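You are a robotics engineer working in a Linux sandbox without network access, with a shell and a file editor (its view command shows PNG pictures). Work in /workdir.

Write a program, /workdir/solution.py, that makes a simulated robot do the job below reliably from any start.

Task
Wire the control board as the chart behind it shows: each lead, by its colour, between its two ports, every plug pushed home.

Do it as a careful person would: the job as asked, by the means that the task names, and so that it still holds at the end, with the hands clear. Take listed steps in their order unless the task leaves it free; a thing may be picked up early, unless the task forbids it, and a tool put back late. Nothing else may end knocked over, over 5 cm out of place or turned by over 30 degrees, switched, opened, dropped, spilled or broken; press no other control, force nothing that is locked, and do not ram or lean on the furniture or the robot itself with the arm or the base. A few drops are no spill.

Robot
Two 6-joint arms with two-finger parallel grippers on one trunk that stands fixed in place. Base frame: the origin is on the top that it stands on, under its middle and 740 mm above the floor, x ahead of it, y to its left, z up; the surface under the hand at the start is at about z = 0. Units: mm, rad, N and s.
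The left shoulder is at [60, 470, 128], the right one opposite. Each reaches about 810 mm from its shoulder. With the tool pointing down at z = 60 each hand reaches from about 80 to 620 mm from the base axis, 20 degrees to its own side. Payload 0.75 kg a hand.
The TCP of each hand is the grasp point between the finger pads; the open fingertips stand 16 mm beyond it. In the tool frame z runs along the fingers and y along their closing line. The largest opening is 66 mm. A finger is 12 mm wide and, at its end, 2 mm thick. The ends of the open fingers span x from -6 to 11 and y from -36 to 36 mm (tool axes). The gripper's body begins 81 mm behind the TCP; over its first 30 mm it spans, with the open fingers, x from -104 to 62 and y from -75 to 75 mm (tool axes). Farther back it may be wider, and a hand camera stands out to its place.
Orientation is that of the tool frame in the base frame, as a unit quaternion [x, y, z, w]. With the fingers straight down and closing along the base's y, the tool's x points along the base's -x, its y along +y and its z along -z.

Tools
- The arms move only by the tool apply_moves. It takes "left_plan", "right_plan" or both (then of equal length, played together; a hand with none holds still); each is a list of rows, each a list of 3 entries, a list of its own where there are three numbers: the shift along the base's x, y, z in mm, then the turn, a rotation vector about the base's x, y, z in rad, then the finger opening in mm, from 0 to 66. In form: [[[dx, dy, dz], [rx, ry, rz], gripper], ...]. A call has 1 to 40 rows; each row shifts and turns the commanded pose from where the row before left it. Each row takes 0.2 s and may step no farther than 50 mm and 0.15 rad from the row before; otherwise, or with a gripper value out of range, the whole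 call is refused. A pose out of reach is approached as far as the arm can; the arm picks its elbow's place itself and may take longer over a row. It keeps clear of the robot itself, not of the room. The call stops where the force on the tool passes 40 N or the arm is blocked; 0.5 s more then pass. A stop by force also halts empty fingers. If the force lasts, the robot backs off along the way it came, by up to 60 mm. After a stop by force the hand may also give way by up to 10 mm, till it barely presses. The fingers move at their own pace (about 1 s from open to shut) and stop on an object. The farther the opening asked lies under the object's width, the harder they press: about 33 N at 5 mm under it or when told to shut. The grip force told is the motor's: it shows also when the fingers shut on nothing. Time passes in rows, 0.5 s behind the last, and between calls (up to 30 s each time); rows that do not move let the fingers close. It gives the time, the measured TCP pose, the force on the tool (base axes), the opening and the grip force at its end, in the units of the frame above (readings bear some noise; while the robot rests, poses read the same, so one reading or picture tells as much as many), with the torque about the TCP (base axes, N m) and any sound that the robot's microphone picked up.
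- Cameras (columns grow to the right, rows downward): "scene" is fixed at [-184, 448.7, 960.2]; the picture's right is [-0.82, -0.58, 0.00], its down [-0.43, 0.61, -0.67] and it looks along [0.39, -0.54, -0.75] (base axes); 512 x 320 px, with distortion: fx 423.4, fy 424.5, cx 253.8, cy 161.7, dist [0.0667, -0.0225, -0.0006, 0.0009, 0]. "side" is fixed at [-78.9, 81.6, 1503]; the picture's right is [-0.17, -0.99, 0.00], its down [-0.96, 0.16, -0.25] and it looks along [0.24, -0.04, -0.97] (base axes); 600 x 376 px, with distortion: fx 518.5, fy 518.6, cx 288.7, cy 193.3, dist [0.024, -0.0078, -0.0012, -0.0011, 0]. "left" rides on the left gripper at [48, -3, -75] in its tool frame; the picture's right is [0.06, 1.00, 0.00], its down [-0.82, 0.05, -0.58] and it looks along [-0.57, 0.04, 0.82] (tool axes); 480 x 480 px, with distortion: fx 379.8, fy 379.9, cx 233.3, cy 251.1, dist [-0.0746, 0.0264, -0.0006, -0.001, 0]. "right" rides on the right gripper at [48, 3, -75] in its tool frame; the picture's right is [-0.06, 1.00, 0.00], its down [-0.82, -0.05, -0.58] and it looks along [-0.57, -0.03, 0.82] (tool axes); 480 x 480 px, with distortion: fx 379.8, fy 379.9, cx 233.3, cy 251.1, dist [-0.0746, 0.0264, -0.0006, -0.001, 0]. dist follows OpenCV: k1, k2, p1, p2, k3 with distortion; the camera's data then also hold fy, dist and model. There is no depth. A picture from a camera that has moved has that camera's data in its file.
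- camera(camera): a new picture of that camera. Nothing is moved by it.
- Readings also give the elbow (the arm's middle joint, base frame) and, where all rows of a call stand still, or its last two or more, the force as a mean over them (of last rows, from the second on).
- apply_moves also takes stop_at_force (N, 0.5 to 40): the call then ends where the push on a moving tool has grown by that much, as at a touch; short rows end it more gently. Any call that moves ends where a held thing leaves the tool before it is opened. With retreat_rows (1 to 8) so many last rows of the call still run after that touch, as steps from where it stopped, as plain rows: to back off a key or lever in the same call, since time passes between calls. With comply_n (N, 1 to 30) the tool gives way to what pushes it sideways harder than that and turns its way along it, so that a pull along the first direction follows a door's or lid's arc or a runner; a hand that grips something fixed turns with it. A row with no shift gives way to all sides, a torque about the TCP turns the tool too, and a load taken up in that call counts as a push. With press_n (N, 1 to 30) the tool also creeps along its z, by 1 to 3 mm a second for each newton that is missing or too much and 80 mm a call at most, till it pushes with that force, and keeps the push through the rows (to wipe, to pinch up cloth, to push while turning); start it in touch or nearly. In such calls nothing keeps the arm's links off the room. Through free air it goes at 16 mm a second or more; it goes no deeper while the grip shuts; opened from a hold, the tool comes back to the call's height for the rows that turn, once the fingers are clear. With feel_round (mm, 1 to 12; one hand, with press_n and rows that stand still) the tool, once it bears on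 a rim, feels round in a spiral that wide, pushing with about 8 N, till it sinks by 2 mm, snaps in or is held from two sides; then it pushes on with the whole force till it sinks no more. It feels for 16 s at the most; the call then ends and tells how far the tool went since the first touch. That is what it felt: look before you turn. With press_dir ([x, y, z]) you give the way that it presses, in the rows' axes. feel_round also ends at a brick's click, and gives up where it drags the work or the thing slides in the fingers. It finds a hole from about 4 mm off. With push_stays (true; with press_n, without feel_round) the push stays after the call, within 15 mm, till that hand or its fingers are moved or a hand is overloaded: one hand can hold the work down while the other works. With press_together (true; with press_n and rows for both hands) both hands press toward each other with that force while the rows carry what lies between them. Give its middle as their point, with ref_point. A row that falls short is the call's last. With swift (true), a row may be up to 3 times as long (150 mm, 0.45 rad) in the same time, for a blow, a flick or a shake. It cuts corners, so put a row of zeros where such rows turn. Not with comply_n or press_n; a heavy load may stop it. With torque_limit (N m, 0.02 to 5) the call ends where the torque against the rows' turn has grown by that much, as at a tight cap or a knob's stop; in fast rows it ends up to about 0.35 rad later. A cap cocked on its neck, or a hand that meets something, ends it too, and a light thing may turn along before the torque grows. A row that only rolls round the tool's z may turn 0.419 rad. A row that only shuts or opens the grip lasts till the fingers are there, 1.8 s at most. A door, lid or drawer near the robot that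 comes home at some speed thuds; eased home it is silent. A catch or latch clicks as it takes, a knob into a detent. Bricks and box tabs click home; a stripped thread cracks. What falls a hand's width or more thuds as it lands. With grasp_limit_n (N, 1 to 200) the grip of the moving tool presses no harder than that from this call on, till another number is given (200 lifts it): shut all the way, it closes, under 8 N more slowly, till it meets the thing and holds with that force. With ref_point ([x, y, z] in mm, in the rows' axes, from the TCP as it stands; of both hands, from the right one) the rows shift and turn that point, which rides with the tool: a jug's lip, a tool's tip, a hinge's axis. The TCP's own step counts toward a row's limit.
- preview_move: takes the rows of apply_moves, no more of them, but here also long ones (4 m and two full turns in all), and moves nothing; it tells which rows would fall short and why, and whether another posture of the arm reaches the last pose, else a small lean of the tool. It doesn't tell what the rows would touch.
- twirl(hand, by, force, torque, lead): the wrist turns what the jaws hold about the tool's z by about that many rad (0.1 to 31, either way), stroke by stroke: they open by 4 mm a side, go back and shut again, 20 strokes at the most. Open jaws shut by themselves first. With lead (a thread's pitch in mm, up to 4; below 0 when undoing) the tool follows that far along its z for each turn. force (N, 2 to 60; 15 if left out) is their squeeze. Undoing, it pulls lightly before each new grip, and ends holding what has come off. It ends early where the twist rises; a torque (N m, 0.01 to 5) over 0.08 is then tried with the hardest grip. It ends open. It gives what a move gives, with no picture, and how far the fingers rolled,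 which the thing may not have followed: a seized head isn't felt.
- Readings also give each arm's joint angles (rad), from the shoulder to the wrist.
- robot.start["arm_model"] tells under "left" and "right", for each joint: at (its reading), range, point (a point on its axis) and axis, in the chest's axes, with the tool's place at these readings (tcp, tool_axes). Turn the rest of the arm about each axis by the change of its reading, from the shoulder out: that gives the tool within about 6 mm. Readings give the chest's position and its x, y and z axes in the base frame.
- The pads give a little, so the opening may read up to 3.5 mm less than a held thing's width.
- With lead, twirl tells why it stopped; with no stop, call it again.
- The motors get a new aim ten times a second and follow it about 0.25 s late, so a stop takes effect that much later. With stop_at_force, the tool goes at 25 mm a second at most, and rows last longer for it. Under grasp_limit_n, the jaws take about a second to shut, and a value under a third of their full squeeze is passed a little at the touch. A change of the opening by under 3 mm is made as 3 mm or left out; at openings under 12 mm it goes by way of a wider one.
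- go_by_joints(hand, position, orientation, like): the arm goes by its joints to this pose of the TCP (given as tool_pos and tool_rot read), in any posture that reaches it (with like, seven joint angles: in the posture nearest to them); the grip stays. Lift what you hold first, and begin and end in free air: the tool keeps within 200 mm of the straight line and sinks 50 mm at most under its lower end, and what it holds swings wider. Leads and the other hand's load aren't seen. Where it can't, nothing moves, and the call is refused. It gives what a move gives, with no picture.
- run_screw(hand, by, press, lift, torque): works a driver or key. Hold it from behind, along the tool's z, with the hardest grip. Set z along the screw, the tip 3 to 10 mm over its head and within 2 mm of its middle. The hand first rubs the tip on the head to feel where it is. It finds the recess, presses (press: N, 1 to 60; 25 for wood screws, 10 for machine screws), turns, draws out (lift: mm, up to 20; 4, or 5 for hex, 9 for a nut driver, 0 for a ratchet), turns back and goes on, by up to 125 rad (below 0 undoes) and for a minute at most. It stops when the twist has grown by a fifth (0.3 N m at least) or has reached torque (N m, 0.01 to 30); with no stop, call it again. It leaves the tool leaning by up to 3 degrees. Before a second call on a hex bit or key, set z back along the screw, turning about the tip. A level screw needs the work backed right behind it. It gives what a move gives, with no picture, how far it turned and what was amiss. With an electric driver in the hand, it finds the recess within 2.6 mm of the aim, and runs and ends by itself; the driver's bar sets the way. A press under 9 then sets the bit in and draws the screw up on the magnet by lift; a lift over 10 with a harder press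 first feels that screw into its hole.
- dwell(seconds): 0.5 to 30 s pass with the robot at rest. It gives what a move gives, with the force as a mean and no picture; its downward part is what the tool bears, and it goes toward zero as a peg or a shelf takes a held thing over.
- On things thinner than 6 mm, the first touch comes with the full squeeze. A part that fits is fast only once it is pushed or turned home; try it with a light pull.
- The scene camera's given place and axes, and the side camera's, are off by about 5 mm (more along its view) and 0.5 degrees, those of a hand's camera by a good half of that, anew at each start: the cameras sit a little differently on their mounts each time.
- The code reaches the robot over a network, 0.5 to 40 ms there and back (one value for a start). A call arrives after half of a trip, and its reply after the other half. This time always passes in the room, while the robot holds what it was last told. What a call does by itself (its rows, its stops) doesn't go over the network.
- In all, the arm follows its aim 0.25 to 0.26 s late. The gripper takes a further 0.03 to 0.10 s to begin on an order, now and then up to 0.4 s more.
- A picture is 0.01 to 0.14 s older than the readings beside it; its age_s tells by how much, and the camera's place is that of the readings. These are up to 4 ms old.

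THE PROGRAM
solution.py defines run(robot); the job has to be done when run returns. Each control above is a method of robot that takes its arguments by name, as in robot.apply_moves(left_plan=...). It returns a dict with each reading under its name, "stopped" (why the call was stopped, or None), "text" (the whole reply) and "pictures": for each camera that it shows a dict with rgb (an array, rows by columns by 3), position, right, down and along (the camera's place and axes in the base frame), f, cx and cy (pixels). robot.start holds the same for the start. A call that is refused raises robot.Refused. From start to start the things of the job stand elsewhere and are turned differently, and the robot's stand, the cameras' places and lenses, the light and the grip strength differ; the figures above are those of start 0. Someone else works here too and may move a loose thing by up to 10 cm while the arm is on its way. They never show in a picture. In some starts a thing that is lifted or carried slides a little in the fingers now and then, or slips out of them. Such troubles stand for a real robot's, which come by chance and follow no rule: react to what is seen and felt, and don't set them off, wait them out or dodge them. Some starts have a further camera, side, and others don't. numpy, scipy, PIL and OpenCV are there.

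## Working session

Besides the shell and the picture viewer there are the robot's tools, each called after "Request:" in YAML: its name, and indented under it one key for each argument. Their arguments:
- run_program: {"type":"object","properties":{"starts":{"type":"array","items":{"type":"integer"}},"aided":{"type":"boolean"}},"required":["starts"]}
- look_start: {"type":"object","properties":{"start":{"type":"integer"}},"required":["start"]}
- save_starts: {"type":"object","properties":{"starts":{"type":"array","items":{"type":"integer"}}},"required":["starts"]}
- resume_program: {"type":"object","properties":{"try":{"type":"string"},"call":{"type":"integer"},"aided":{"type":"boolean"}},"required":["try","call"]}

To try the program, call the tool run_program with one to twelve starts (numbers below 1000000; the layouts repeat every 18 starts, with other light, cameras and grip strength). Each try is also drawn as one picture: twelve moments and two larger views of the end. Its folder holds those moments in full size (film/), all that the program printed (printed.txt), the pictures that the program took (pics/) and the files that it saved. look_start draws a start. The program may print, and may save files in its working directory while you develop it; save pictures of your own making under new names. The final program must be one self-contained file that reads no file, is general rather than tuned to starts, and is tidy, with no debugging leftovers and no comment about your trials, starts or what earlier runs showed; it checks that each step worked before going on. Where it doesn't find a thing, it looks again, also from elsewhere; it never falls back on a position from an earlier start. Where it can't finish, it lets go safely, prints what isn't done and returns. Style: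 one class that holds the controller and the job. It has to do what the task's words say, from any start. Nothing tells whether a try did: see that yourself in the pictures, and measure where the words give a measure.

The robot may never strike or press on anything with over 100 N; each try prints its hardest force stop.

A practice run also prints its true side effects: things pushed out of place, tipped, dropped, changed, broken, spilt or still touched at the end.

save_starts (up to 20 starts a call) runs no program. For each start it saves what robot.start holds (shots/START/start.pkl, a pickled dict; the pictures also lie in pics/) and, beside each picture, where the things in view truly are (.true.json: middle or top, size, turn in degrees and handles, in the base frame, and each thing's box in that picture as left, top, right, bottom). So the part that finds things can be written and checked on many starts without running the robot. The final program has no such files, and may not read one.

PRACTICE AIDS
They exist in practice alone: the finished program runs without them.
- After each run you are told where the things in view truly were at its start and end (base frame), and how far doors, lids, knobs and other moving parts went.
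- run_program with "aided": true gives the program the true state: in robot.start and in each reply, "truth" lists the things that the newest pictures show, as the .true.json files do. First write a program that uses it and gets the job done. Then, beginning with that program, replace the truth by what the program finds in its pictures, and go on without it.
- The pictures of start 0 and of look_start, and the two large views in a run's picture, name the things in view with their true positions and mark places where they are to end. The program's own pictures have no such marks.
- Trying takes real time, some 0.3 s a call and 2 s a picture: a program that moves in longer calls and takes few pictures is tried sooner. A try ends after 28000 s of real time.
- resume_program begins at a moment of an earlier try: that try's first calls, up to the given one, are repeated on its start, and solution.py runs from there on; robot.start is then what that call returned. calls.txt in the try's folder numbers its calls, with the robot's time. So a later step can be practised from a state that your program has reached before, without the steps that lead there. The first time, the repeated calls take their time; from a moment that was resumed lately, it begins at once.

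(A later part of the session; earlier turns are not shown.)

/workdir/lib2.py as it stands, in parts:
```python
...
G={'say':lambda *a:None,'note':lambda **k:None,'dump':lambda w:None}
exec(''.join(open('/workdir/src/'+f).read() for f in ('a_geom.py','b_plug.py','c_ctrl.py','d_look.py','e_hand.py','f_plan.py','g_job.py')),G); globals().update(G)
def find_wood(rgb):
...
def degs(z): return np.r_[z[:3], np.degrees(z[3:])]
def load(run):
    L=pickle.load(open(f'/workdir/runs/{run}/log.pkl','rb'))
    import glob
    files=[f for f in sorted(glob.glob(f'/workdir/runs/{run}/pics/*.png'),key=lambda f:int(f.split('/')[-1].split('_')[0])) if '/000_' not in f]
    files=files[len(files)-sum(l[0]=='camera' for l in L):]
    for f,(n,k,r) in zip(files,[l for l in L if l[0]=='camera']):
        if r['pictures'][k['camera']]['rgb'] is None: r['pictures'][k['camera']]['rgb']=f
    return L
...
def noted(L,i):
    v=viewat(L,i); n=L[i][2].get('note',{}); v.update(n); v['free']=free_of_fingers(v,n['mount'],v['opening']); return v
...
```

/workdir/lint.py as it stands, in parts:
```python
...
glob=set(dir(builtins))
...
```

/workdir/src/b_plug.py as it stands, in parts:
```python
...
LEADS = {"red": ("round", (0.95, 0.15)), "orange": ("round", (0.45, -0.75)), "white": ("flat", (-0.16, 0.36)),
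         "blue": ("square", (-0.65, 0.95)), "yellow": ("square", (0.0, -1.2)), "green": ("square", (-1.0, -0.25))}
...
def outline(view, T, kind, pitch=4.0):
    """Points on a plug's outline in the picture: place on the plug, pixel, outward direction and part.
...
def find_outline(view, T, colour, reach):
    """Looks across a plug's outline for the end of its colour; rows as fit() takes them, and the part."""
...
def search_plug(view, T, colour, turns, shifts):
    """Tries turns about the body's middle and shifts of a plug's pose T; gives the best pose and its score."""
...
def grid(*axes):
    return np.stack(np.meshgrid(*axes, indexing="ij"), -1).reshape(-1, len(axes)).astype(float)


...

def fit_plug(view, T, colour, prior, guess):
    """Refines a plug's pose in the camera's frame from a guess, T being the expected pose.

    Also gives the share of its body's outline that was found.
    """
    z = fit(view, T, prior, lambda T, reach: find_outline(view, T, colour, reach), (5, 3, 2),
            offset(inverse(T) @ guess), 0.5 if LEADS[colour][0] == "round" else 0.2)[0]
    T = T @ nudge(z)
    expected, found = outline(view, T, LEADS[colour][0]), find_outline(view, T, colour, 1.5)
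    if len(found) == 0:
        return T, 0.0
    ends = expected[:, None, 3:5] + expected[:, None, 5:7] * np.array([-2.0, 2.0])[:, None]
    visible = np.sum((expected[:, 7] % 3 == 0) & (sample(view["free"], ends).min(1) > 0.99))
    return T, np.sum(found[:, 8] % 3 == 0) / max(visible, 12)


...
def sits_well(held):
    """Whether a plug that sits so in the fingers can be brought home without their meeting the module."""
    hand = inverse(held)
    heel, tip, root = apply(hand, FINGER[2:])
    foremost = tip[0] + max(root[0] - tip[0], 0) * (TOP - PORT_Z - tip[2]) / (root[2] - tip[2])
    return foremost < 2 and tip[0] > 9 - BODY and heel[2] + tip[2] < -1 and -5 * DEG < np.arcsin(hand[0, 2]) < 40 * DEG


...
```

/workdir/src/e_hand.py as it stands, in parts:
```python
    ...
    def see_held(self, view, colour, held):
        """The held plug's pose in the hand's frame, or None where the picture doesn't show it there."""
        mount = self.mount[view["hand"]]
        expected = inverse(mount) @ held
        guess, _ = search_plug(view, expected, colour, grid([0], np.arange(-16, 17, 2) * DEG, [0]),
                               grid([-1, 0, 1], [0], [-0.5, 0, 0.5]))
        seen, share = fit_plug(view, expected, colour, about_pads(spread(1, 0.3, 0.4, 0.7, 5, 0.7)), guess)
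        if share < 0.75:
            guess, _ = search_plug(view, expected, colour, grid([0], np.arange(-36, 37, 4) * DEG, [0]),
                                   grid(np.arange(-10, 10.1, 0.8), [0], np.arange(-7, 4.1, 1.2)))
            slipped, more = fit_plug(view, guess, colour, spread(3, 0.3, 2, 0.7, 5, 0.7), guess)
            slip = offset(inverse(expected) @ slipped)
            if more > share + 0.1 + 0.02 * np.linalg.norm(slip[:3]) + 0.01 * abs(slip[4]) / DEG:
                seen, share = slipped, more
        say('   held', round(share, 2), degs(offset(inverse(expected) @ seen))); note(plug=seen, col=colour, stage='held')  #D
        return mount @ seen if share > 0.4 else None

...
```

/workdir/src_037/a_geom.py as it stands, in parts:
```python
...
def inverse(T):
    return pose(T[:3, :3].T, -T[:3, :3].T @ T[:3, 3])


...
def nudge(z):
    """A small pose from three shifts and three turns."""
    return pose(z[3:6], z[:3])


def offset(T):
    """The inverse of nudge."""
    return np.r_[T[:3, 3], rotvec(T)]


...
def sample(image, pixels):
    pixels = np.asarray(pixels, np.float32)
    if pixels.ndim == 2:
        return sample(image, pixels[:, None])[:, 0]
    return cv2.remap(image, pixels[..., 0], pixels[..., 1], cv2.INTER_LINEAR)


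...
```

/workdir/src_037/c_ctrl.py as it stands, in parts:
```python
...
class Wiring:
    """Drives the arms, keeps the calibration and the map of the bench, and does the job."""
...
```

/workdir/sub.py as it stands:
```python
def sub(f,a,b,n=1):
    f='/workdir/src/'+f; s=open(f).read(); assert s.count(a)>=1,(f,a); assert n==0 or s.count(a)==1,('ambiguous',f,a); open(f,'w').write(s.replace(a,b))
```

```bash
cd /workdir && cat > ed4.py <<'E'
from sub import sub
sub('b_plug.py', '''def fit_plug(view, T, colour, prior, guess):''', '''def share_found(view, T, colour, parts):
    """The share of these parts of a plug's outline that a picture shows where pose T has them."""
    expected, found = outline(view, T, LEADS[colour][0]), find_outline(view, T, colour, 1.5)
    if len(found) == 0:
        return 0.0
    ends = expected[:, None, 3:5] + expected[:, None, 5:7] * np.array([-2.0, 2.0])[:, None]
    visible = np.sum(np.isin(expected[:, 7], parts) & (sample(view["free"], ends).min(1) > 0.99))
    return np.isin(found[:, 8], parts).sum() / max(visible, 12)


def fit_plug(view, T, colour, prior, guess):''')
sub('b_plug.py', '''    T = T @ nudge(z)
    expected, found = outline(view, T, LEADS[colour][0]), find_outline(view, T, colour, 1.5)
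    if len(found) == 0:
        return T, 0.0
    ends = expected[:, None, 3:5] + expected[:, None, 5:7] * np.array([-2.0, 2.0])[:, None]
    visible = np.sum((expected[:, 7] % 3 == 0) & (sample(view["free"], ends).min(1) > 0.99))
    return T, np.sum(found[:, 8] % 3 == 0) / max(visible, 12)
''', '''    return T @ nudge(z), share_found(view, T @ nudge(z), colour, (0, 3))
''')
sub('e_hand.py', '''        if share < 0.75:
            guess, _ = search_plug(view, expected, colour, grid([0], np.arange(-36''', '''        nose = share_found(view, seen, colour, 2)
        if share < 0.75 or nose < 0.6:
            guess, _ = search_plug(view, expected, colour, grid([0], np.arange(-36''')
sub('e_hand.py', '''            slip = offset(inverse(expected) @ slipped)
            if more > share + 0.1 + 0.02''', '''            slip = offset(inverse(expected) @ slipped)
            gain = more - share + share_found(view, slipped, colour, 2) - nose
            if gain > 0.1 + 0.02''')
E
python ed4.py; ./final.sh; cat > t_held2.py <<'E'
from lib2 import *
import glob,os
from multiprocessing import Pool
class W: pass
def one(run):
    L=load(run); out=[]
    for i,l in enumerate(L):
        if l[0]=='camera' and l[2].get('note',{}).get('stage')=='held':
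            v=noted(L,i); col=v['col']; e=v['mount']@v['plug']; w=W(); w.mount={v['hand']:v['mount']}
            h=Wiring.see_held(w,v,col,e)
            z=np.full(6,99.) if h is None else degs(offset(inverse(e)@h))
            if np.abs(z[[0,2,4]]/[1.5,1.5,4]).max()>1: out.append((run,i,col,np.round(z[[0,2,4]],1),h is not None and sits_well(h)))
    return out
if __name__=='__main__':
    runs=[os.path.basename(d) for d in sorted(glob.glob('runs/042_*')+glob.glob('runs/03[0-28]_*')+glob.glob('runs/036_*'))]
    for o in Pool(2).map(one,runs):
        for r in o: print(*r)
E
time python t_held2.py
```

```text
1986 lines; longest 120 ; over 120: 0multiprocessing.pool.RemoteTraceback: 
"""
Traceback (most recent call last):
  File "/workdir/t_held2.py", line 10, in one
    h=Wiring.see_held(w,v,col,e)
  File "<string>", line 1286, in see_held
NameError: name 'degs' is not defined
"""

The above exception was the direct cause of the following exception:

Traceback (most recent call last):
  File "/workdir/t_held2.py", line 16, in <module>
    for o in Pool(2).map(one,runs):
             ~~~~~~~~~~~^^^^^^^^^^
NameError: name 'degs' is not defined

real	0m2.001s
user	0m2.:00s
sys	0m0.221s
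```

```bash
cd /workdir && sed -i 's/^class W: pass/class W: pass\nG["degs"]=degs/' t_held2.py && time python t_held2.py 2>&1 | tail -50
```

```text
030_start111 496 orange [-0.1  1.  -4.2] False
030_start117 473 orange [ 1.8 -1.6 -2. ] True
031_start114 276 white [ 0.8 -0.9  4.1] True
036_start232 256 orange [ 1.6 -1.1 -1.6] True
042_start5408 438 yellow [  0.1   2.9 -26.9] False
042_start5408 448 yellow [ -0.1   3.6 -32.6] False
042_start5408 461 yellow [ -0.9   4.7 -34. ] False
042_start5408 472 yellow [ -0.9   4.2 -30.7] False
042_start5408 483 yellow [ -1.1   4.6 -30.9] False
042_start5408 496 yellow [ -2.7   7.6 -38.1] False
042_start5408 508 yellow [ -1.8   5.9 -30.5] False
042_start5408 519 yellow [ -1.5   5.4 -25.8] False
real	3m44.856s
user	7m5.828s
sys	0m4.637s
```

```bash
cd /workdir && sed -i 's/colour, 2)$/colour, [2])/; s/share_found(view, slipped, colour, 2)/share_found(view, slipped, colour, [2])/' src/e_hand.py && sed -i 's/colour, (0, 3))$/colour, [0, 3])/' src/b_plug.py && ./final.sh && echo && grep -n 'share_found' solution.py && diff <(grep -c . solution.py) <(grep -c . final_037.py); cp solution.py final_043.py; rm -rf src_043; cp -r src src_043; ls runs | grep -E 'start72[0-9][0-9]$' | wc -l
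```

```text
1986 lines; longest 120 ; over 120: 0

746:def share_found(view, T, colour, parts):
763:    return T @ nudge(z), share_found(view, T @ nudge(z), colour, [0, 3])
1273:        nose = share_found(view, seen, colour, [2])
1279:            gain = more - share + share_found(view, slipped, colour, [2]) - nose
1c1
< 1692
---
> 1672
0
```

Request:
run_program:
  starts: [7202,7204,7206,7208,7209,7210,7212,7213,7215,7217,7201,7227]

```text
start 7202: the program ran to its end; ended at 986 s after 673 calls; force stops 0; side effects: none; picture: runs/043_start7202/film.png
truly, at the start (base frame, mm): red lead middle [302.0, 133.0, 3.0]; red plug middle [303.0, 264.0, 6.0], turned -1.0 degrees; red plug middle [301.0, 3.0, 6.0], turned 179.0 degrees; blue lead middle [183.0, 108.0, 3.0]; blue plug middle [181.0, 241.0, 7.0], turned 1.0 degrees; blue plug middle [186.0, -24.0, 7.0], turned -179.0 degrees; white lead middle [350.0, 191.0, 3.0]; white plug middle [343.0, 321.0, 6.0], turned 3.0 degrees; white plug middle [357.0, 60.0, 6.0], turned -177.0 degrees; orange lead middle [358.0, -277.0, 3.0]; orange plug middle [347.0, -146.0, 6.0], turned 5.0 degrees; orange plug middle [368.0, -407.0, 6.0], turned -175.0 degrees; yellow lead middle [180.0, -196.0, 3.0]; yellow plug middle [131.0, -73.0, 7.0], turned 22.0 degrees; yellow plug middle [229.0, -319.0, 7.0], turned -158.0 degrees; green lead middle [305.0, -264.0, 3.0]
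truly, at the end (base frame, mm): red lead middle [334.0, 200.0, 17.0]; red plug middle [405.0, 242.0, 25.0], turned -90.0 degrees; red plug middle [406.0, 183.0, 24.0], turned -88.0 degrees; blue lead middle [338.0, 74.0, 17.0]; blue plug middle [407.0, 141.0, 24.0], turned -90.0 degrees; blue plug middle [407.0, 23.0, 24.0], turned -89.0 degrees; white lead middle [336.0, 25.0, 15.0]; white plug middle [405.0, 82.0, 24.0], turned -90.0 degrees; white plug middle [405.0, -19.0, 24.0], turned -90.0 degrees; orange lead middle [337.0, -121.0, 14.0]; orange plug middle [406.0, -61.0, 23.0], turned -90.0 degrees; orange plug middle [406.0, -162.0, 24.0], turned -90.0 degrees; yellow lead middle [338.0, -170.0, 18.0]; yellow plug middle [408.0, -103.0, 24.0], turned -90.0 degrees; yellow plug middle [408.0, -221.0, 24.0], turned -90.0 degrees; green lead middle [333.0, -301.0, 16.0]
All leads are wired.

start 7204: the program ran to its end; ended at 961 s after 661 calls; force stops 0; side effects: none; picture: runs/043_start7204/film.png
truly, at the start (base frame, mm): red lead middle [353.0, 40.0, 3.0]; red plug middle [324.0, 167.0, 7.0], turned 14.0 degrees; red plug middle [382.0, -88.0, 6.0], turned -167.0 degrees; blue lead middle [192.0, 68.0, 3.0]; blue plug middle [190.0, 200.0, 7.0], turned 1.0 degrees; blue plug middle [193.0, -65.0, 7.0], turned -179.0 degrees; white lead middle [343.0, 155.0, 3.0]; white plug middle [356.0, 285.0, 6.0], turned -6.0 degrees; white plug middle [329.0, 25.0, 6.0], turned 174.0 degrees; orange lead middle [325.0, -224.0, 3.0]; orange plug middle [326.0, -93.0, 6.0], turned -1.0 degrees; orange plug middle [323.0, -355.0, 6.0], turned 179.0 degrees; yellow lead middle [152.0, -124.0, 3.0]; yellow plug middle [136.0, 8.0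, 7.0], turned 7.0 degrees; yellow plug middle [167.0, -255.0, 7.0], turned -173.0 degrees; green lead middle [261.0, -172.0, 3.0]
truly, at the end (base frame, mm): red lead middle [334.0, 200.0, 20.0]; red plug middle [405.0, 242.0, 25.0], turned -90.0 degrees; red plug middle [405.0, 183.0, 25.0], turned -89.0 degrees; blue lead middle [338.0, 74.0, 18.0]; blue plug middle [407.0, 141.0, 24.0], turned -90.0 degrees; blue plug middle [407.0, 23.0, 24.0], turned -90.0 degrees; white lead middle [337.0, 23.0, 13.0]; white plug middle [405.0, 82.0, 24.0], turned -90.0 degrees; white plug middle [405.0, -19.0, 24.0], turned -90.0 degrees; orange lead middle [336.0, -118.0, 15.0]; orange plug middle [406.0, -61.0, 24.0], turned -91.0 degrees; orange plug middle [406.0, -161.0, 24.0], turned -91.0 degrees; yellow lead middle [338.0, -169.0, 18.0]; yellow plug middle [407.0, -103.0, 24.0], turned -91.0 degrees; yellow plug middle [408.0, -221.0, 24.0], turned -90.0 degrees; green lead middle [333.0, -301.0, 17.0]
All leads are wired.

start 7206: the program ran to its end; ended at 917 s after 619 calls; force stops 0; side effects: none; picture: runs/043_start7206/film.png
truly, at the start (base frame, mm): red lead middle [291.0, 22.0, 3.0]; red plug middle [302.0, 152.0, 6.0], turned -5.0 degrees; red plug middle [279.0, -108.0, 6.0], turned 175.0 degrees; blue lead middle [245.0, 45.0, 3.0]; blue plug middle [255.0, 177.0, 7.0], turned -4.0 degrees; blue plug middle [235.0, -87.0, 7.0], turned 176.0 degrees; white lead middle [332.0, 12.0, 3.0]; white plug middle [335.0, 142.0, 6.0], turned -1.0 degrees; white plug middle [329.0, -119.0, 6.0], turned 179.0 degrees; orange lead middle [372.0, -378.0, 3.0]; orange plug middle [349.0, -249.0, 6.0], turned 10.0 degrees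; orange plug middle [395.0, -507.0, 6.0], turned -170.0 degrees; yellow lead middle [257.0, -339.0, 3.0]; yellow plug middle [255.0, -206.0, 7.0], turned 1.0 degrees; yellow plug middle [258.0, -471.0, 7.0], turned -179.0 degrees; green lead middle [327.0, -339.0, 3.0]
truly, at the end (base frame, mm): red lead middle [334.0, 101.0, 17.0]; red plug middle [406.0, 142.0, 24.0], turned -90.0 degrees; red plug middle [406.0, 83.0, 24.0], turned -89.0 degrees; blue lead middle [338.0, -25.0, 18.0]; blue plug middle [408.0, 41.0, 24.0], turned -90.0 degrees; blue plug middle [408.0, -77.0, 24.0], turned -90.0 degrees; white lead middle [335.0, -75.0, 15.0]; white plug middle [405.0, -18.0, 24.0], turned -90.0 degrees; white plug middle [406.0, -119.0, 24.0], turned -90.0 degrees; orange lead middle [338.0, -223.0, 17.0]; orange plug middle [405.0, -161.0, 25.0], turned -90.0 degrees; orange plug middle [406.0, -262.0, 24.0], turned -90.0 degrees; yellow lead middle [338.0, -269.0, 18.0]; yellow plug middle [408.0, -203.0, 24.0], turned -90.0 degrees; yellow plug middle [408.0, -321.0, 24.0], turned -90.0 degrees; green lead middle [332.0, -397.0, 14.0]
All leads are wired.

start 7208: the program ran to its end; ended at 948 s after 641 calls; force stops 0; side effects: none; picture: runs/043_start7208/film.png
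truly, at the start (base frame, mm): red lead middle [290.0, 135.0, 3.0]; red plug middle [287.0, 265.0, 6.0], turned 1.0 degrees; red plug middle [293.0, 4.0, 6.0], turned -179.0 degrees; blue lead middle [174.0, 92.0, 3.0]; blue plug middle [197.0, 222.0, 7.0], turned -10.0 degrees; blue plug middle [150.0, -39.0, 7.0], turned 170.0 degrees; white lead middle [361.0, 187.0, 3.0]; white plug middle [366.0, 317.0, 6.0], turned -2.0 degrees; white plug middle [355.0, 57.0, 6.0], turned 178.0 degrees; orange lead middle [336.0, -160.0, 4.0]; orange plug middle [354.0, -32.0, 6.0], turned -7.0 degrees; orange plug middle [334.0, -286.0, 7.0], turned -172.0 degrees; yellow lead middle [183.0, -199.0, 3.0]; yellow plug middle [237.0, -77.0, 7.0], turned -24.0 degrees; yellow plug middle [129.0, -320.0, 7.0], turned 156.0 degrees; green lead middle [309.0, -249.0, 4.0]
truly, at the end (base frame, mm): red lead middle [334.0, 200.0, 15.0]; red plug middle [406.0, 242.0, 24.0], turned -89.0 degrees; red plug middle [406.0, 183.0, 24.0], turned -88.0 degrees; blue lead middle [338.0, 75.0, 17.0]; blue plug middle [407.0, 141.0, 24.0], turned -90.0 degrees; blue plug middle [407.0, 23.0, 24.0], turned -90.0 degrees; white lead middle [336.0, 25.0, 15.0]; white plug middle [405.0, 82.0, 24.0], turned -90.0 degrees; white plug middle [405.0, -19.0, 24.0], turned -90.0 degrees; orange lead middle [338.0, -126.0, 16.0]; orange plug middle [406.0, -62.0, 24.0], turned -87.0 degrees; orange plug middle [406.0, -162.0, 25.0], turned -89.0 degrees; yellow lead middle [338.0, -169.0, 18.0]; yellow plug middle [408.0, -103.0, 24.0], turned -90.0 degrees; yellow plug middle [408.0, -221.0, 24.0], turned -90.0 degrees; green lead middle [332.0, -294.0, 13.0]
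All leads are wired.

start 7209: the program ran to its end; ended at 1029 s after 667 calls; force stops 0; side effects: none; picture: runs/043_start7209/film.png
truly, at the start (base frame, mm): red lead middle [250.0, 166.0, 3.0]; red plug middle [239.0, 296.0, 6.0], turned 5.0 degrees; red plug middle [261.0, 36.0, 6.0], turned -175.0 degrees; blue lead middle [153.0, 130.0, 3.0]; blue plug middle [161.0, 262.0, 7.0], turned -3.0 degrees; blue plug middle [145.0, -2.0, 7.0], turned 177.0 degrees; white lead middle [335.0, 182.0, 3.0]; white plug middle [334.0, 312.0, 6.0], turned 1.0 degrees; white plug middle [337.0, 51.0, 6.0], turned -179.0 degrees; orange lead middle [294.0, -190.0, 3.0]; orange plug middle [305.0, -61.0, 6.0], turned -2.0 degrees; orange plug middle [286.0, -319.0, 6.0], turned -179.0 degrees; yellow lead middle [185.0, -165.0, 3.0]; yellow plug middle [185.0, -32.0, 7.0], turned 0.0 degrees; yellow plug middle [185.0, -297.0, 7.0], turned -180.0 degrees; green lead middle [297.0, -217.0, 5.0]
truly, at the end (base frame, mm): red lead middle [284.0, 250.0, 15.0]; red plug middle [356.0, 292.0, 24.0], turned -89.0 degrees; red plug middle [355.0, 233.0, 24.0], turned -88.0 degrees; blue lead middle [288.0, 124.0, 18.0]; blue plug middle [357.0, 191.0, 24.0], turned -89.0 degrees; blue plug middle [357.0, 73.0, 24.0], turned -89.0 degrees; white lead middle [286.0, 74.0, 16.0]; white plug middle [355.0, 132.0, 24.0], turned -90.0 degrees; white plug middle [355.0, 31.0, 24.0], turned -90.0 degrees; orange lead middle [288.0, -70.0, 14.0]; orange plug middle [356.0, -11.0, 24.0], turned -91.0 degrees; orange plug middle [356.0, -111.0, 24.0], turned -91.0 degrees; yellow lead middle [288.0, -120.0, 18.0]; yellow plug middle [357.0, -53.0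, 24.0], turned -89.0 degrees; yellow plug middle [358.0, -171.0, 24.0], turned -90.0 degrees; green lead middle [287.0, -238.0, 21.0]
All leads are wired.

start 7210: the program ran to its end; ended at 985 s after 679 calls; force stops 0; side effects: none; picture: runs/043_start7210/film.png
truly, at the start (base frame, mm): red lead middle [360.0, 182.0, 4.0]; red plug middle [350.0, 314.0, 6.0], turned 8.0 degrees; red plug middle [387.0, 55.0, 6.0], turned -173.0 degrees; blue lead middle [155.0, 58.0, 3.0]; blue plug middle [109.0, 181.0, 7.0], turned 18.0 degrees; blue plug middle [191.0, -71.0, 7.0], turned -162.0 degrees; white lead middle [371.0, 76.0, 3.0]; white plug middle [365.0, 206.0, 6.0], turned 3.0 degrees; white plug middle [378.0, -55.0, 6.0], turned -177.0 degrees; orange lead middle [314.0, -142.0, 3.0]; orange plug middle [285.0, -14.0, 6.0], turned 13.0 degrees; orange plug middle [343.0, -269.0, 6.0], turned -167.0 degrees; yellow lead middle [199.0, -90.0, 5.0]; yellow plug middle [146.0, 30.0, 7.0], turned 22.0 degrees; yellow plug middle [244.0, -216.0, 7.0], turned -158.0 degrees; green lead middle [281.0, -215.0, 3.0]
truly, at the end (base frame, mm): red lead middle [334.0, 204.0, 13.0]; red plug middle [406.0, 242.0, 24.0], turned -90.0 degrees; red plug middle [406.0, 183.0, 23.0], turned -89.0 degrees; blue lead middle [338.0, 75.0, 17.0]; blue plug middle [407.0, 141.0, 24.0], turned -90.0 degrees; blue plug middle [407.0, 23.0, 24.0], turned -89.0 degrees; white lead middle [335.0, 26.0, 14.0]; white plug middle [405.0, 82.0, 24.0], turned -90.0 degrees; white plug middle [405.0, -19.0, 24.0], turned -90.0 degrees; orange lead middle [336.0, -119.0, 15.0]; orange plug middle [406.0, -60.0, 23.0], turned -91.0 degrees; orange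 plug middle [406.0, -162.0, 24.0], turned -91.0 degrees; yellow lead middle [338.0, -168.0, 20.0]; yellow plug middle [407.0, -103.0, 24.0], turned -90.0 degrees; yellow plug middle [408.0, -221.0, 24.0], turned -90.0 degrees; green lead middle [333.0, -301.0, 18.0]
All leads are wired.

start 7212: the program ran to its end; ended at 905 s after 592 calls; force stops 0; side effects: none; picture: runs/043_start7212/film.png
truly, at the start (base frame, mm): red lead middle [282.0, 147.0, 3.0]; red plug middle [284.0, 278.0, 6.0], turned -1.0 degrees; red plug middle [279.0, 16.0, 6.0], turned 179.0 degrees; blue lead middle [151.0, 44.0, 3.0]; blue plug middle [124.0, 173.0, 7.0], turned 12.0 degrees; blue plug middle [178.0, -86.0, 7.0], turned -168.0 degrees; white lead middle [362.0, 155.0, 3.0]; white plug middle [336.0, 283.0, 6.0], turned 11.0 degrees; white plug middle [387.0, 27.0, 6.0], turned -169.0 degrees; orange lead middle [363.0, -238.0, 3.0]; orange plug middle [333.0, -111.0, 6.0], turned 13.0 degrees; orange plug middle [392.0, -366.0, 6.0], turned -167.0 degrees; yellow lead middle [162.0, -113.0, 9.0]; yellow plug middle [174.0, 18.0, 7.0], turned -6.0 degrees; yellow plug middle [149.0, -245.0, 7.0], turned 174.0 degrees; green lead middle [224.0, -184.0, 3.0]
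truly, at the end (base frame, mm): red lead middle [334.0, 201.0, 16.0]; red plug middle [406.0, 242.0, 24.0], turned -90.0 degrees; red plug middle [406.0, 183.0, 24.0], turned -89.0 degrees; blue lead middle [337.0, 75.0, 18.0]; blue plug middle [407.0, 141.0, 24.0], turned -90.0 degrees; blue plug middle [407.0, 23.0, 24.0], turned -90.0 degrees; white lead middle [336.0, 23.0, 16.0]; white plug middle [406.0, 82.0, 24.0], turned -90.0 degrees; white plug middle [405.0, -19.0, 24.0], turned -90.0 degrees; orange lead middle [336.0, -119.0, 15.0]; orange plug middle [406.0, -61.0, 24.0], turned -91.0 degrees; orange plug middle [406.0, -162.0, 24.0], turned -90.0 degrees; yellow lead middle [338.0, -168.0, 23.0]; yellow plug middle [407.0, -103.0, 24.0], turned -90.0 degrees; yellow plug middle [408.0, -221.0, 24.0], turned -90.0 degrees; green lead middle [332.0, -301.0, 17.0]
All leads are wired.

start 7213: the program ran to its end; ended at 958 s after 658 calls; force stops 0; side effects: none; picture: runs/043_start7213/film.png
truly, at the start (base frame, mm): red lead middle [281.0, 115.0, 3.0]; red plug middle [278.0, 246.0, 6.0], turned 1.0 degrees; red plug middle [285.0, -15.0, 6.0], turned -179.0 degrees; blue lead middle [169.0, 101.0, 3.0]; blue plug middle [187.0, 232.0, 7.0], turned -8.0 degrees; blue plug middle [151.0, -31.0, 7.0], turned 172.0 degrees; white lead middle [334.0, 118.0, 3.0]; white plug middle [340.0, 249.0, 6.0], turned -3.0 degrees; white plug middle [328.0, -12.0, 6.0], turned 177.0 degrees; orange lead middle [391.0, -177.0, 3.0]; orange plug middle [386.0, -46.0, 6.0], turned 2.0 degrees; orange plug middle [394.0, -307.0, 6.0], turned -178.0 degrees; yellow lead middle [198.0, -236.0, 3.0]; yellow plug middle [155.0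, -110.0, 7.0], turned 19.0 degrees; yellow plug middle [241.0, -361.0, 7.0], turned -161.0 degrees; green lead middle [324.0, -234.0, 3.0]
truly, at the end (base frame, mm): red lead middle [334.0, 200.0, 17.0]; red plug middle [406.0, 242.0, 24.0], turned -89.0 degrees; red plug middle [406.0, 182.0, 24.0], turned -88.0 degrees; blue lead middle [338.0, 75.0, 18.0]; blue plug middle [407.0, 141.0, 24.0], turned -90.0 degrees; blue plug middle [407.0, 23.0, 24.0], turned -89.0 degrees; white lead middle [336.0, 24.0, 16.0]; white plug middle [405.0, 82.0, 24.0], turned -90.0 degrees; white plug middle [405.0, -19.0, 24.0], turned -90.0 degrees; orange lead middle [336.0, -118.0, 16.0]; orange plug middle [406.0, -61.0, 24.0], turned -90.0 degrees; orange plug middle [406.0, -162.0, 24.0], turned -90.0 degrees; yellow lead middle [338.0, -169.0, 18.0]; yellow plug middle [407.0, -103.0, 24.0], turned -90.0 degrees; yellow plug middle [408.0, -221.0, 24.0], turned -90.0 degrees; green lead middle [333.0, -300.0, 16.0]
All leads are wired.

start 7215: the program ran to its end; ended at 907 s after 635 calls; force stops 0; side effects: none; picture: runs/043_start7215/film.png
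truly, at the start (base frame, mm): red lead middle [288.0, 153.0, 3.0]; red plug middle [288.0, 284.0, 6.0], turned 0.0 degrees; red plug middle [288.0, 22.0, 6.0], turned 180.0 degrees; blue lead middle [172.0, 105.0, 3.0]; blue plug middle [169.0, 236.0, 7.0], turned -1.0 degrees; blue plug middle [167.0, -29.0, 7.0], turned 179.0 degrees; white lead middle [334.0, 126.0, 3.0]; white plug middle [327.0, 256.0, 6.0], turned 3.0 degrees; white plug middle [342.0, -4.0, 6.0], turned -177.0 degrees; orange lead middle [350.0, -211.0, 3.0]; orange plug middle [374.0, -82.0, 6.0], turned -11.0 degrees; orange plug middle [326.0, -339.0, 6.0], turned 169.0 degrees; yellow lead middle [166.0, -81.0, 9.0]; yellow plug middle [153.0, 50.0, 7.0], turned 6.0 degrees; yellow plug middle [178.0, -214.0, 7.0], turned -175.0 degrees; green lead middle [291.0, -235.0, 3.0]
truly, at the end (base frame, mm): red lead middle [334.0, 201.0, 16.0]; red plug middle [406.0, 242.0, 24.0], turned -90.0 degrees; red plug middle [406.0, 183.0, 24.0], turned -90.0 degrees; blue lead middle [338.0, 75.0, 18.0]; blue plug middle [407.0, 141.0, 24.0], turned -90.0 degrees; blue plug middle [407.0, 23.0, 24.0], turned -90.0 degrees; white lead middle [336.0, 24.0, 16.0]; white plug middle [406.0, 82.0, 24.0], turned -90.0 degrees; white plug middle [405.0, -19.0, 24.0], turned -90.0 degrees; orange lead middle [336.0, -119.0, 17.0]; orange plug middle [406.0, -61.0, 24.0], turned -91.0 degrees; orange plug middle [406.0, -162.0, 24.0], turned -91.0 degrees; yellow lead middle [338.0, -167.0, 23.0]; yellow plug middle [407.0, -103.0, 24.0], turned -91.0 degrees; yellow plug middle [407.0, -221.0, 24.0], turned -90.0 degrees; green lead middle [332.0, -295.0, 13.0]
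All leads are wired.

start 7217: the program ran to its end; ended at 823 s after 582 calls; force stops 0; side effects: none; picture: runs/043_start7217/film.png
truly, at the start (base frame, mm): red lead middle [303.0, 124.0, 3.0]; red plug middle [308.0, 254.0, 6.0], turned -3.0 degrees; red plug middle [297.0, -7.0, 6.0], turned 177.0 degrees; blue lead middle [166.0, 63.0, 4.0]; blue plug middle [182.0, 195.0, 7.0], turned -8.0 degrees; blue plug middle [146.0, -68.0, 7.0], turned 172.0 degrees; white lead middle [365.0, 128.0, 3.0]; white plug middle [369.0, 258.0, 6.0], turned -2.0 degrees; white plug middle [362.0, -3.0, 6.0], turned 178.0 degrees; orange lead middle [348.0, -257.0, 3.0]; orange plug middle [357.0, -126.0, 6.0], turned -4.0 degrees; orange plug middle [338.0, -387.0, 6.0], turned 176.0 degrees; yellow lead middle [166.0, -109.0, 3.0]; yellow plug middle [136.0, 21.0, 7.0], turned 13.0 degrees; yellow plug middle [195.0, -238.0, 7.0], turned -167.0 degrees; green lead middle [386.0, -229.0, 3.0]
truly, at the end (base frame, mm): red lead middle [334.0, 199.0, 18.0]; red plug middle [406.0, 242.0, 24.0], turned -89.0 degrees; red plug middle [406.0, 183.0, 24.0], turned -89.0 degrees; blue lead middle [338.0, 74.0, 18.0]; blue plug middle [407.0, 141.0, 24.0], turned -90.0 degrees; blue plug middle [407.0, 23.0, 24.0], turned -89.0 degrees; white lead middle [336.0, 23.0, 16.0]; white plug middle [405.0, 82.0, 24.0], turned -90.0 degrees; white plug middle [406.0, -19.0, 24.0], turned -90.0 degrees; orange lead middle [337.0, -119.0, 16.0]; orange plug middle [406.0, -61.0, 24.0], turned -91.0 degrees; orange plug middle [406.0, -162.0, 24.0], turned -90.0 degrees; yellow lead middle [338.0, -170.0, 18.0]; yellow plug middle [407.0, -103.0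, 24.0], turned -90.0 degrees; yellow plug middle [407.0, -221.0, 24.0], turned -90.0 degrees; green lead middle [332.0, -300.0, 16.0]
All leads are wired.

start 7201: the program ran to its end; ended at 986 s after 651 calls; force stops 0; side effects: none; picture: runs/043_start7201/film.png
truly, at the start (base frame, mm): red lead middle [258.0, 214.0, 3.0]; red plug middle [207.0, 334.0, 6.0], turned 19.0 degrees; red plug middle [326.0, 103.0, 6.0], turned -143.0 degrees; blue lead middle [139.0, 168.0, 3.0]; blue plug middle [126.0, 300.0, 7.0], turned 6.0 degrees; blue plug middle [152.0, 36.0, 7.0], turned -174.0 degrees; white lead middle [264.0, 231.0, 5.0]; white plug middle [296.0, 357.0, 6.0], turned -19.0 degrees; white plug middle [263.0, 103.0, 6.0], turned -172.0 degrees; orange lead middle [333.0, -208.0, 3.0]; orange plug middle [323.0, -77.0, 6.0], turned 4.0 degrees; orange plug middle [343.0, -338.0, 6.0], turned -176.0 degrees; yellow lead middle [110.0, -107.0, 3.0]; yellow plug middle [105.0, 25.0, 7.0], turned 2.0 degrees; yellow plug middle [116.0, -239.0, 7.0], turned -178.0 degrees; green lead middle [233.0, -103.0, 3.0]
truly, at the end (base frame, mm): red lead middle [285.0, 249.0, 13.0]; red plug middle [356.0, 292.0, 24.0], turned -89.0 degrees; red plug middle [356.0, 232.0, 24.0], turned -88.0 degrees; blue lead middle [288.0, 124.0, 18.0]; blue plug middle [357.0, 191.0, 24.0], turned -89.0 degrees; blue plug middle [357.0, 73.0, 24.0], turned -89.0 degrees; white lead middle [286.0, 74.0, 16.0]; white plug middle [355.0, 132.0, 24.0], turned -90.0 degrees; white plug middle [355.0, 31.0, 24.0], turned -90.0 degrees; orange lead middle [286.0, -69.0, 15.0]; orange plug middle [355.0, -11.0, 23.0], turned -91.0 degrees; orange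 plug middle [356.0, -112.0, 24.0], turned -91.0 degrees; yellow lead middle [288.0, -119.0, 18.0]; yellow plug middle [357.0, -53.0, 24.0], turned -90.0 degrees; yellow plug middle [357.0, -171.0, 24.0], turned -90.0 degrees; green lead middle [282.0, -250.0, 17.0]
All leads are wired.

start 7227: the program ran to its end; ended at 1088 s after 675 calls; force stops 0; side effects: none; picture: runs/043_start7227/film.png
truly, at the start (base frame, mm): red lead middle [250.0, 166.0, 3.0]; red plug middle [239.0, 296.0, 6.0], turned 5.0 degrees; red plug middle [261.0, 36.0, 6.0], turned -175.0 degrees; blue lead middle [153.0, 130.0, 3.0]; blue plug middle [161.0, 262.0, 7.0], turned -3.0 degrees; blue plug middle [145.0, -2.0, 7.0], turned 177.0 degrees; white lead middle [335.0, 182.0, 3.0]; white plug middle [334.0, 312.0, 6.0], turned 1.0 degrees; white plug middle [337.0, 51.0, 6.0], turned -179.0 degrees; orange lead middle [294.0, -190.0, 3.0]; orange plug middle [305.0, -61.0, 6.0], turned -2.0 degrees; orange plug middle [286.0, -319.0, 6.0], turned -179.0 degrees; yellow lead middle [185.0, -165.0, 3.0]; yellow plug middle [185.0, -32.0, 7.0], turned 0.0 degrees; yellow plug middle [185.0, -297.0, 7.0], turned -180.0 degrees; green lead middle [297.0, -217.0, 5.0]
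truly, at the end (base frame, mm): red lead middle [284.0, 251.0, 16.0]; red plug middle [356.0, 292.0, 24.0], turned -90.0 degrees; red plug middle [356.0, 233.0, 24.0], turned -89.0 degrees; blue lead middle [288.0, 125.0, 17.0]; blue plug middle [357.0, 191.0, 24.0], turned -90.0 degrees; blue plug middle [357.0, 73.0, 24.0], turned -90.0 degrees; white lead middle [286.0, 75.0, 15.0]; white plug middle [355.0, 132.0, 24.0], turned -90.0 degrees; white plug middle [355.0, 31.0, 24.0], turned -90.0 degrees; orange lead middle [289.0, -72.0, 12.0]; orange plug middle [356.0, -10.0, 24.0], turned -91.0 degrees; orange plug middle [356.0, -111.0, 23.0], turned -91.0 degrees; yellow lead middle [288.0, -120.0, 18.0]; yellow plug middle [357.0, -53.0, 24.0], turned -90.0 degrees; yellow plug middle [358.0, -171.0, 24.0], turned -90.0 degrees; green lead middle [294.0, -239.0, 19.0]
All leads are wired.
```

```bash
cd /workdir && cmp solution.py final_043.py && echo same && cat > green.py <<'E'
import sys, glob, os, cv2, numpy as np
ims = []
for d in sorted(glob.glob(f'runs/{sys.argv[1]}_start*')):
    fs = sorted(glob.glob(d + '/pics/*_right.png'), key=lambda f: int(os.path.basename(f).split('_')[0]))
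    for f in fs[-2:]:
        im = cv2.resize(cv2.imread(f)[20:280, 110:370], (260, 260))
        cv2.putText(im, d.split('start')[1] + ' ' + os.path.basename(f).split('_')[0], (3, 14), 0, 0.5, (0, 255, 255), 1)
        ims.append(im)
while len(ims) % 6: ims.append(ims[0] * 0)
cv2.imwrite('sheet.png', np.vstack([np.hstack(ims[i:i + 6]) for i in range(0, len(ims), 6)]))
E
python green.py 043
```

```text
same
```

View /workdir/sheet.png

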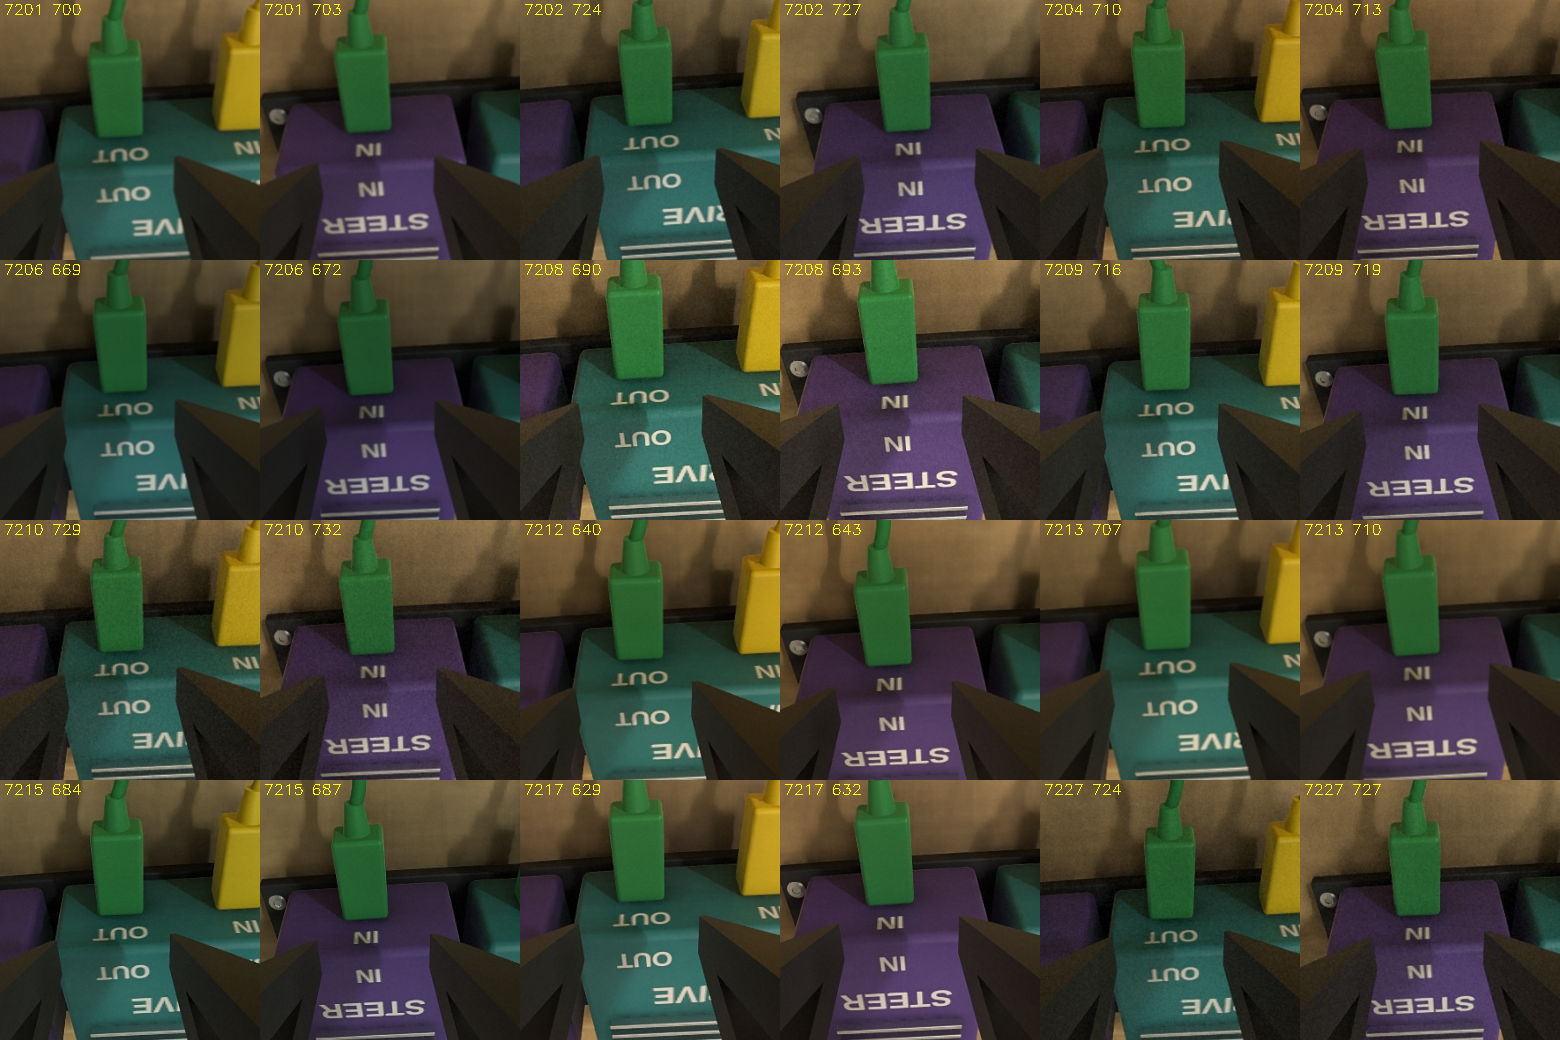

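```bash
cd /workdir && python lint.py solution.py; echo; grep -n -i -E '\b(open\(|pickle|truth|debug|trial|start [0-9]|layout|todo|say\(|note\(|dump\(|imwrite|imread)' solution.py; grep -n -E '^(import|from|class|def run)|print\(' solution.py; sed -n 1,16p solution.py; grep -n '#' solution.py | cut -c1-130; ls runs | grep -E 'start90[0-9][0-9]$' | wc -l
```

```text
1986 lines; longest 120 ; over 120: 0

2:import itertools
4:import cv2
5:import numpy as np
6:from scipy.linalg import block_diag
7:from scipy.spatial.transform import Rotation
837:class Wiring:
1981:        print("All leads are wired." if trouble is None else "Not done: " + trouble)
1984:def run(robot):
"""Wires the control board as the chart behind it shows."""
import itertools

import cv2
import numpy as np
from scipy.linalg import block_diag
from scipy.spatial.transform import Rotation

HANDS = ("left", "right")
DEG = np.pi / 180
OPEN = 66.0

# The board, in its own frame: the origin lies on the bench under the middle of the modules'
# front faces; x points into them, y to the left, z up.
TOP, DEPTH, FEET, PLATE, LIP, PORT_Z, BOARD_END = 48.0, 63.0, 4.0, 8.0, 4.0, 24.0, 325.0
WOOD, BLACK = (165, 128, 75), (28, 28, 28)
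13:# The board, in its own frame: the origin lies on the bench under the middle of the modules'
14:# front faces; x points into them, y to the left, z up.
17:MODULES = (  # y, width, colour, width of the printed name, and its ink's middle from y
21:PORTS = (  # y, kind, label
25:LABELS = {  # width, and the ink's middle from the label's: to the left, upward
30:# The chart leans back behind the board and shows it at this scale.
32:INKS = {  # the hues of its lines against the paper: logarithms of red and of blue over green
36:# A finger's outline in the hand's frame, y counted outward from its pad.
39:# The map of the bench, in the base frame, one cell to the millimetre.
43:# A wall may stand beside the bench: elbows and hands go no farther than this past the board's ends.
45:# Heights of a hand, and how far it then has to keep from the axis of its own shoulder.
48:# Half of the band within which friction holds each joint, what each metre of reach adds to it,
49:# and the joints' stiffness in N m per rad.
55:# ---------------------------------------------------------------------------- geometry
236:# ---------------------------------------------------------------------------- the fingers
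272:# ---------------------------------------------------------------------------- the board
439:# ---------------------------------------------------------------------------- the chart
470:# ---------------------------------------------------------------------------- leads and plugs
472:# Each lead's kind of plug, and its hue against the wood (logarithms of red and of blue over green).
475:# A plug's frame lies in its body's front face, x toward the nose. Sizes are along, across, up.
480:# The cable's length and thickness, and the steps in which it is followed.
482:# The fingers' lean and their place behind a plug's front, the height at which it is carried, how
483:# far off the other plug then trails, and how far a lead is lifted to shift it.
485:# What the planner charges for shifting a lead before wiring it.
835:# ---------------------------------------------------------------------------- controller and job
865:        # The board's place, height and yaw; for each arm its joints' errors and its hand's offset.
875:        # Each lead's ports by the chart, the colour that is in a port, and the ports that were pushed home.
877:        # For each lead: its cells of the map, its loose plugs, and the steps that were tried on it.
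879:        # How often a plug was heard to snap home, and whether one was heard to pop out and is still to be found.
882:    # ------------------------------------------------------------------------ where the hands are
907:    # ------------------------------------------------------------------------ moving
997:    # ------------------------------------------------------------------------ looking
1015:        # The board's pose in the hand's frame, about a pivot at the fingers, and its doubt.
1054:    # ------------------------------------------------------------------------ travelling
1104:    # ------------------------------------------------------------------------ finding the board
1185:    # ------------------------------------------------------------------------ the map of the bench
1243:    # ------------------------------------------------------------------------ seeing a plug from close by
1311:    # ------------------------------------------------------------------------ taking and putting down
1430:    # ------------------------------------------------------------------------ plugging in
1531:    # ------------------------------------------------------------------------ taking stock
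1617:    # ------------------------------------------------------------------------ planning
1825:    # ------------------------------------------------------------------------ the job
0
```

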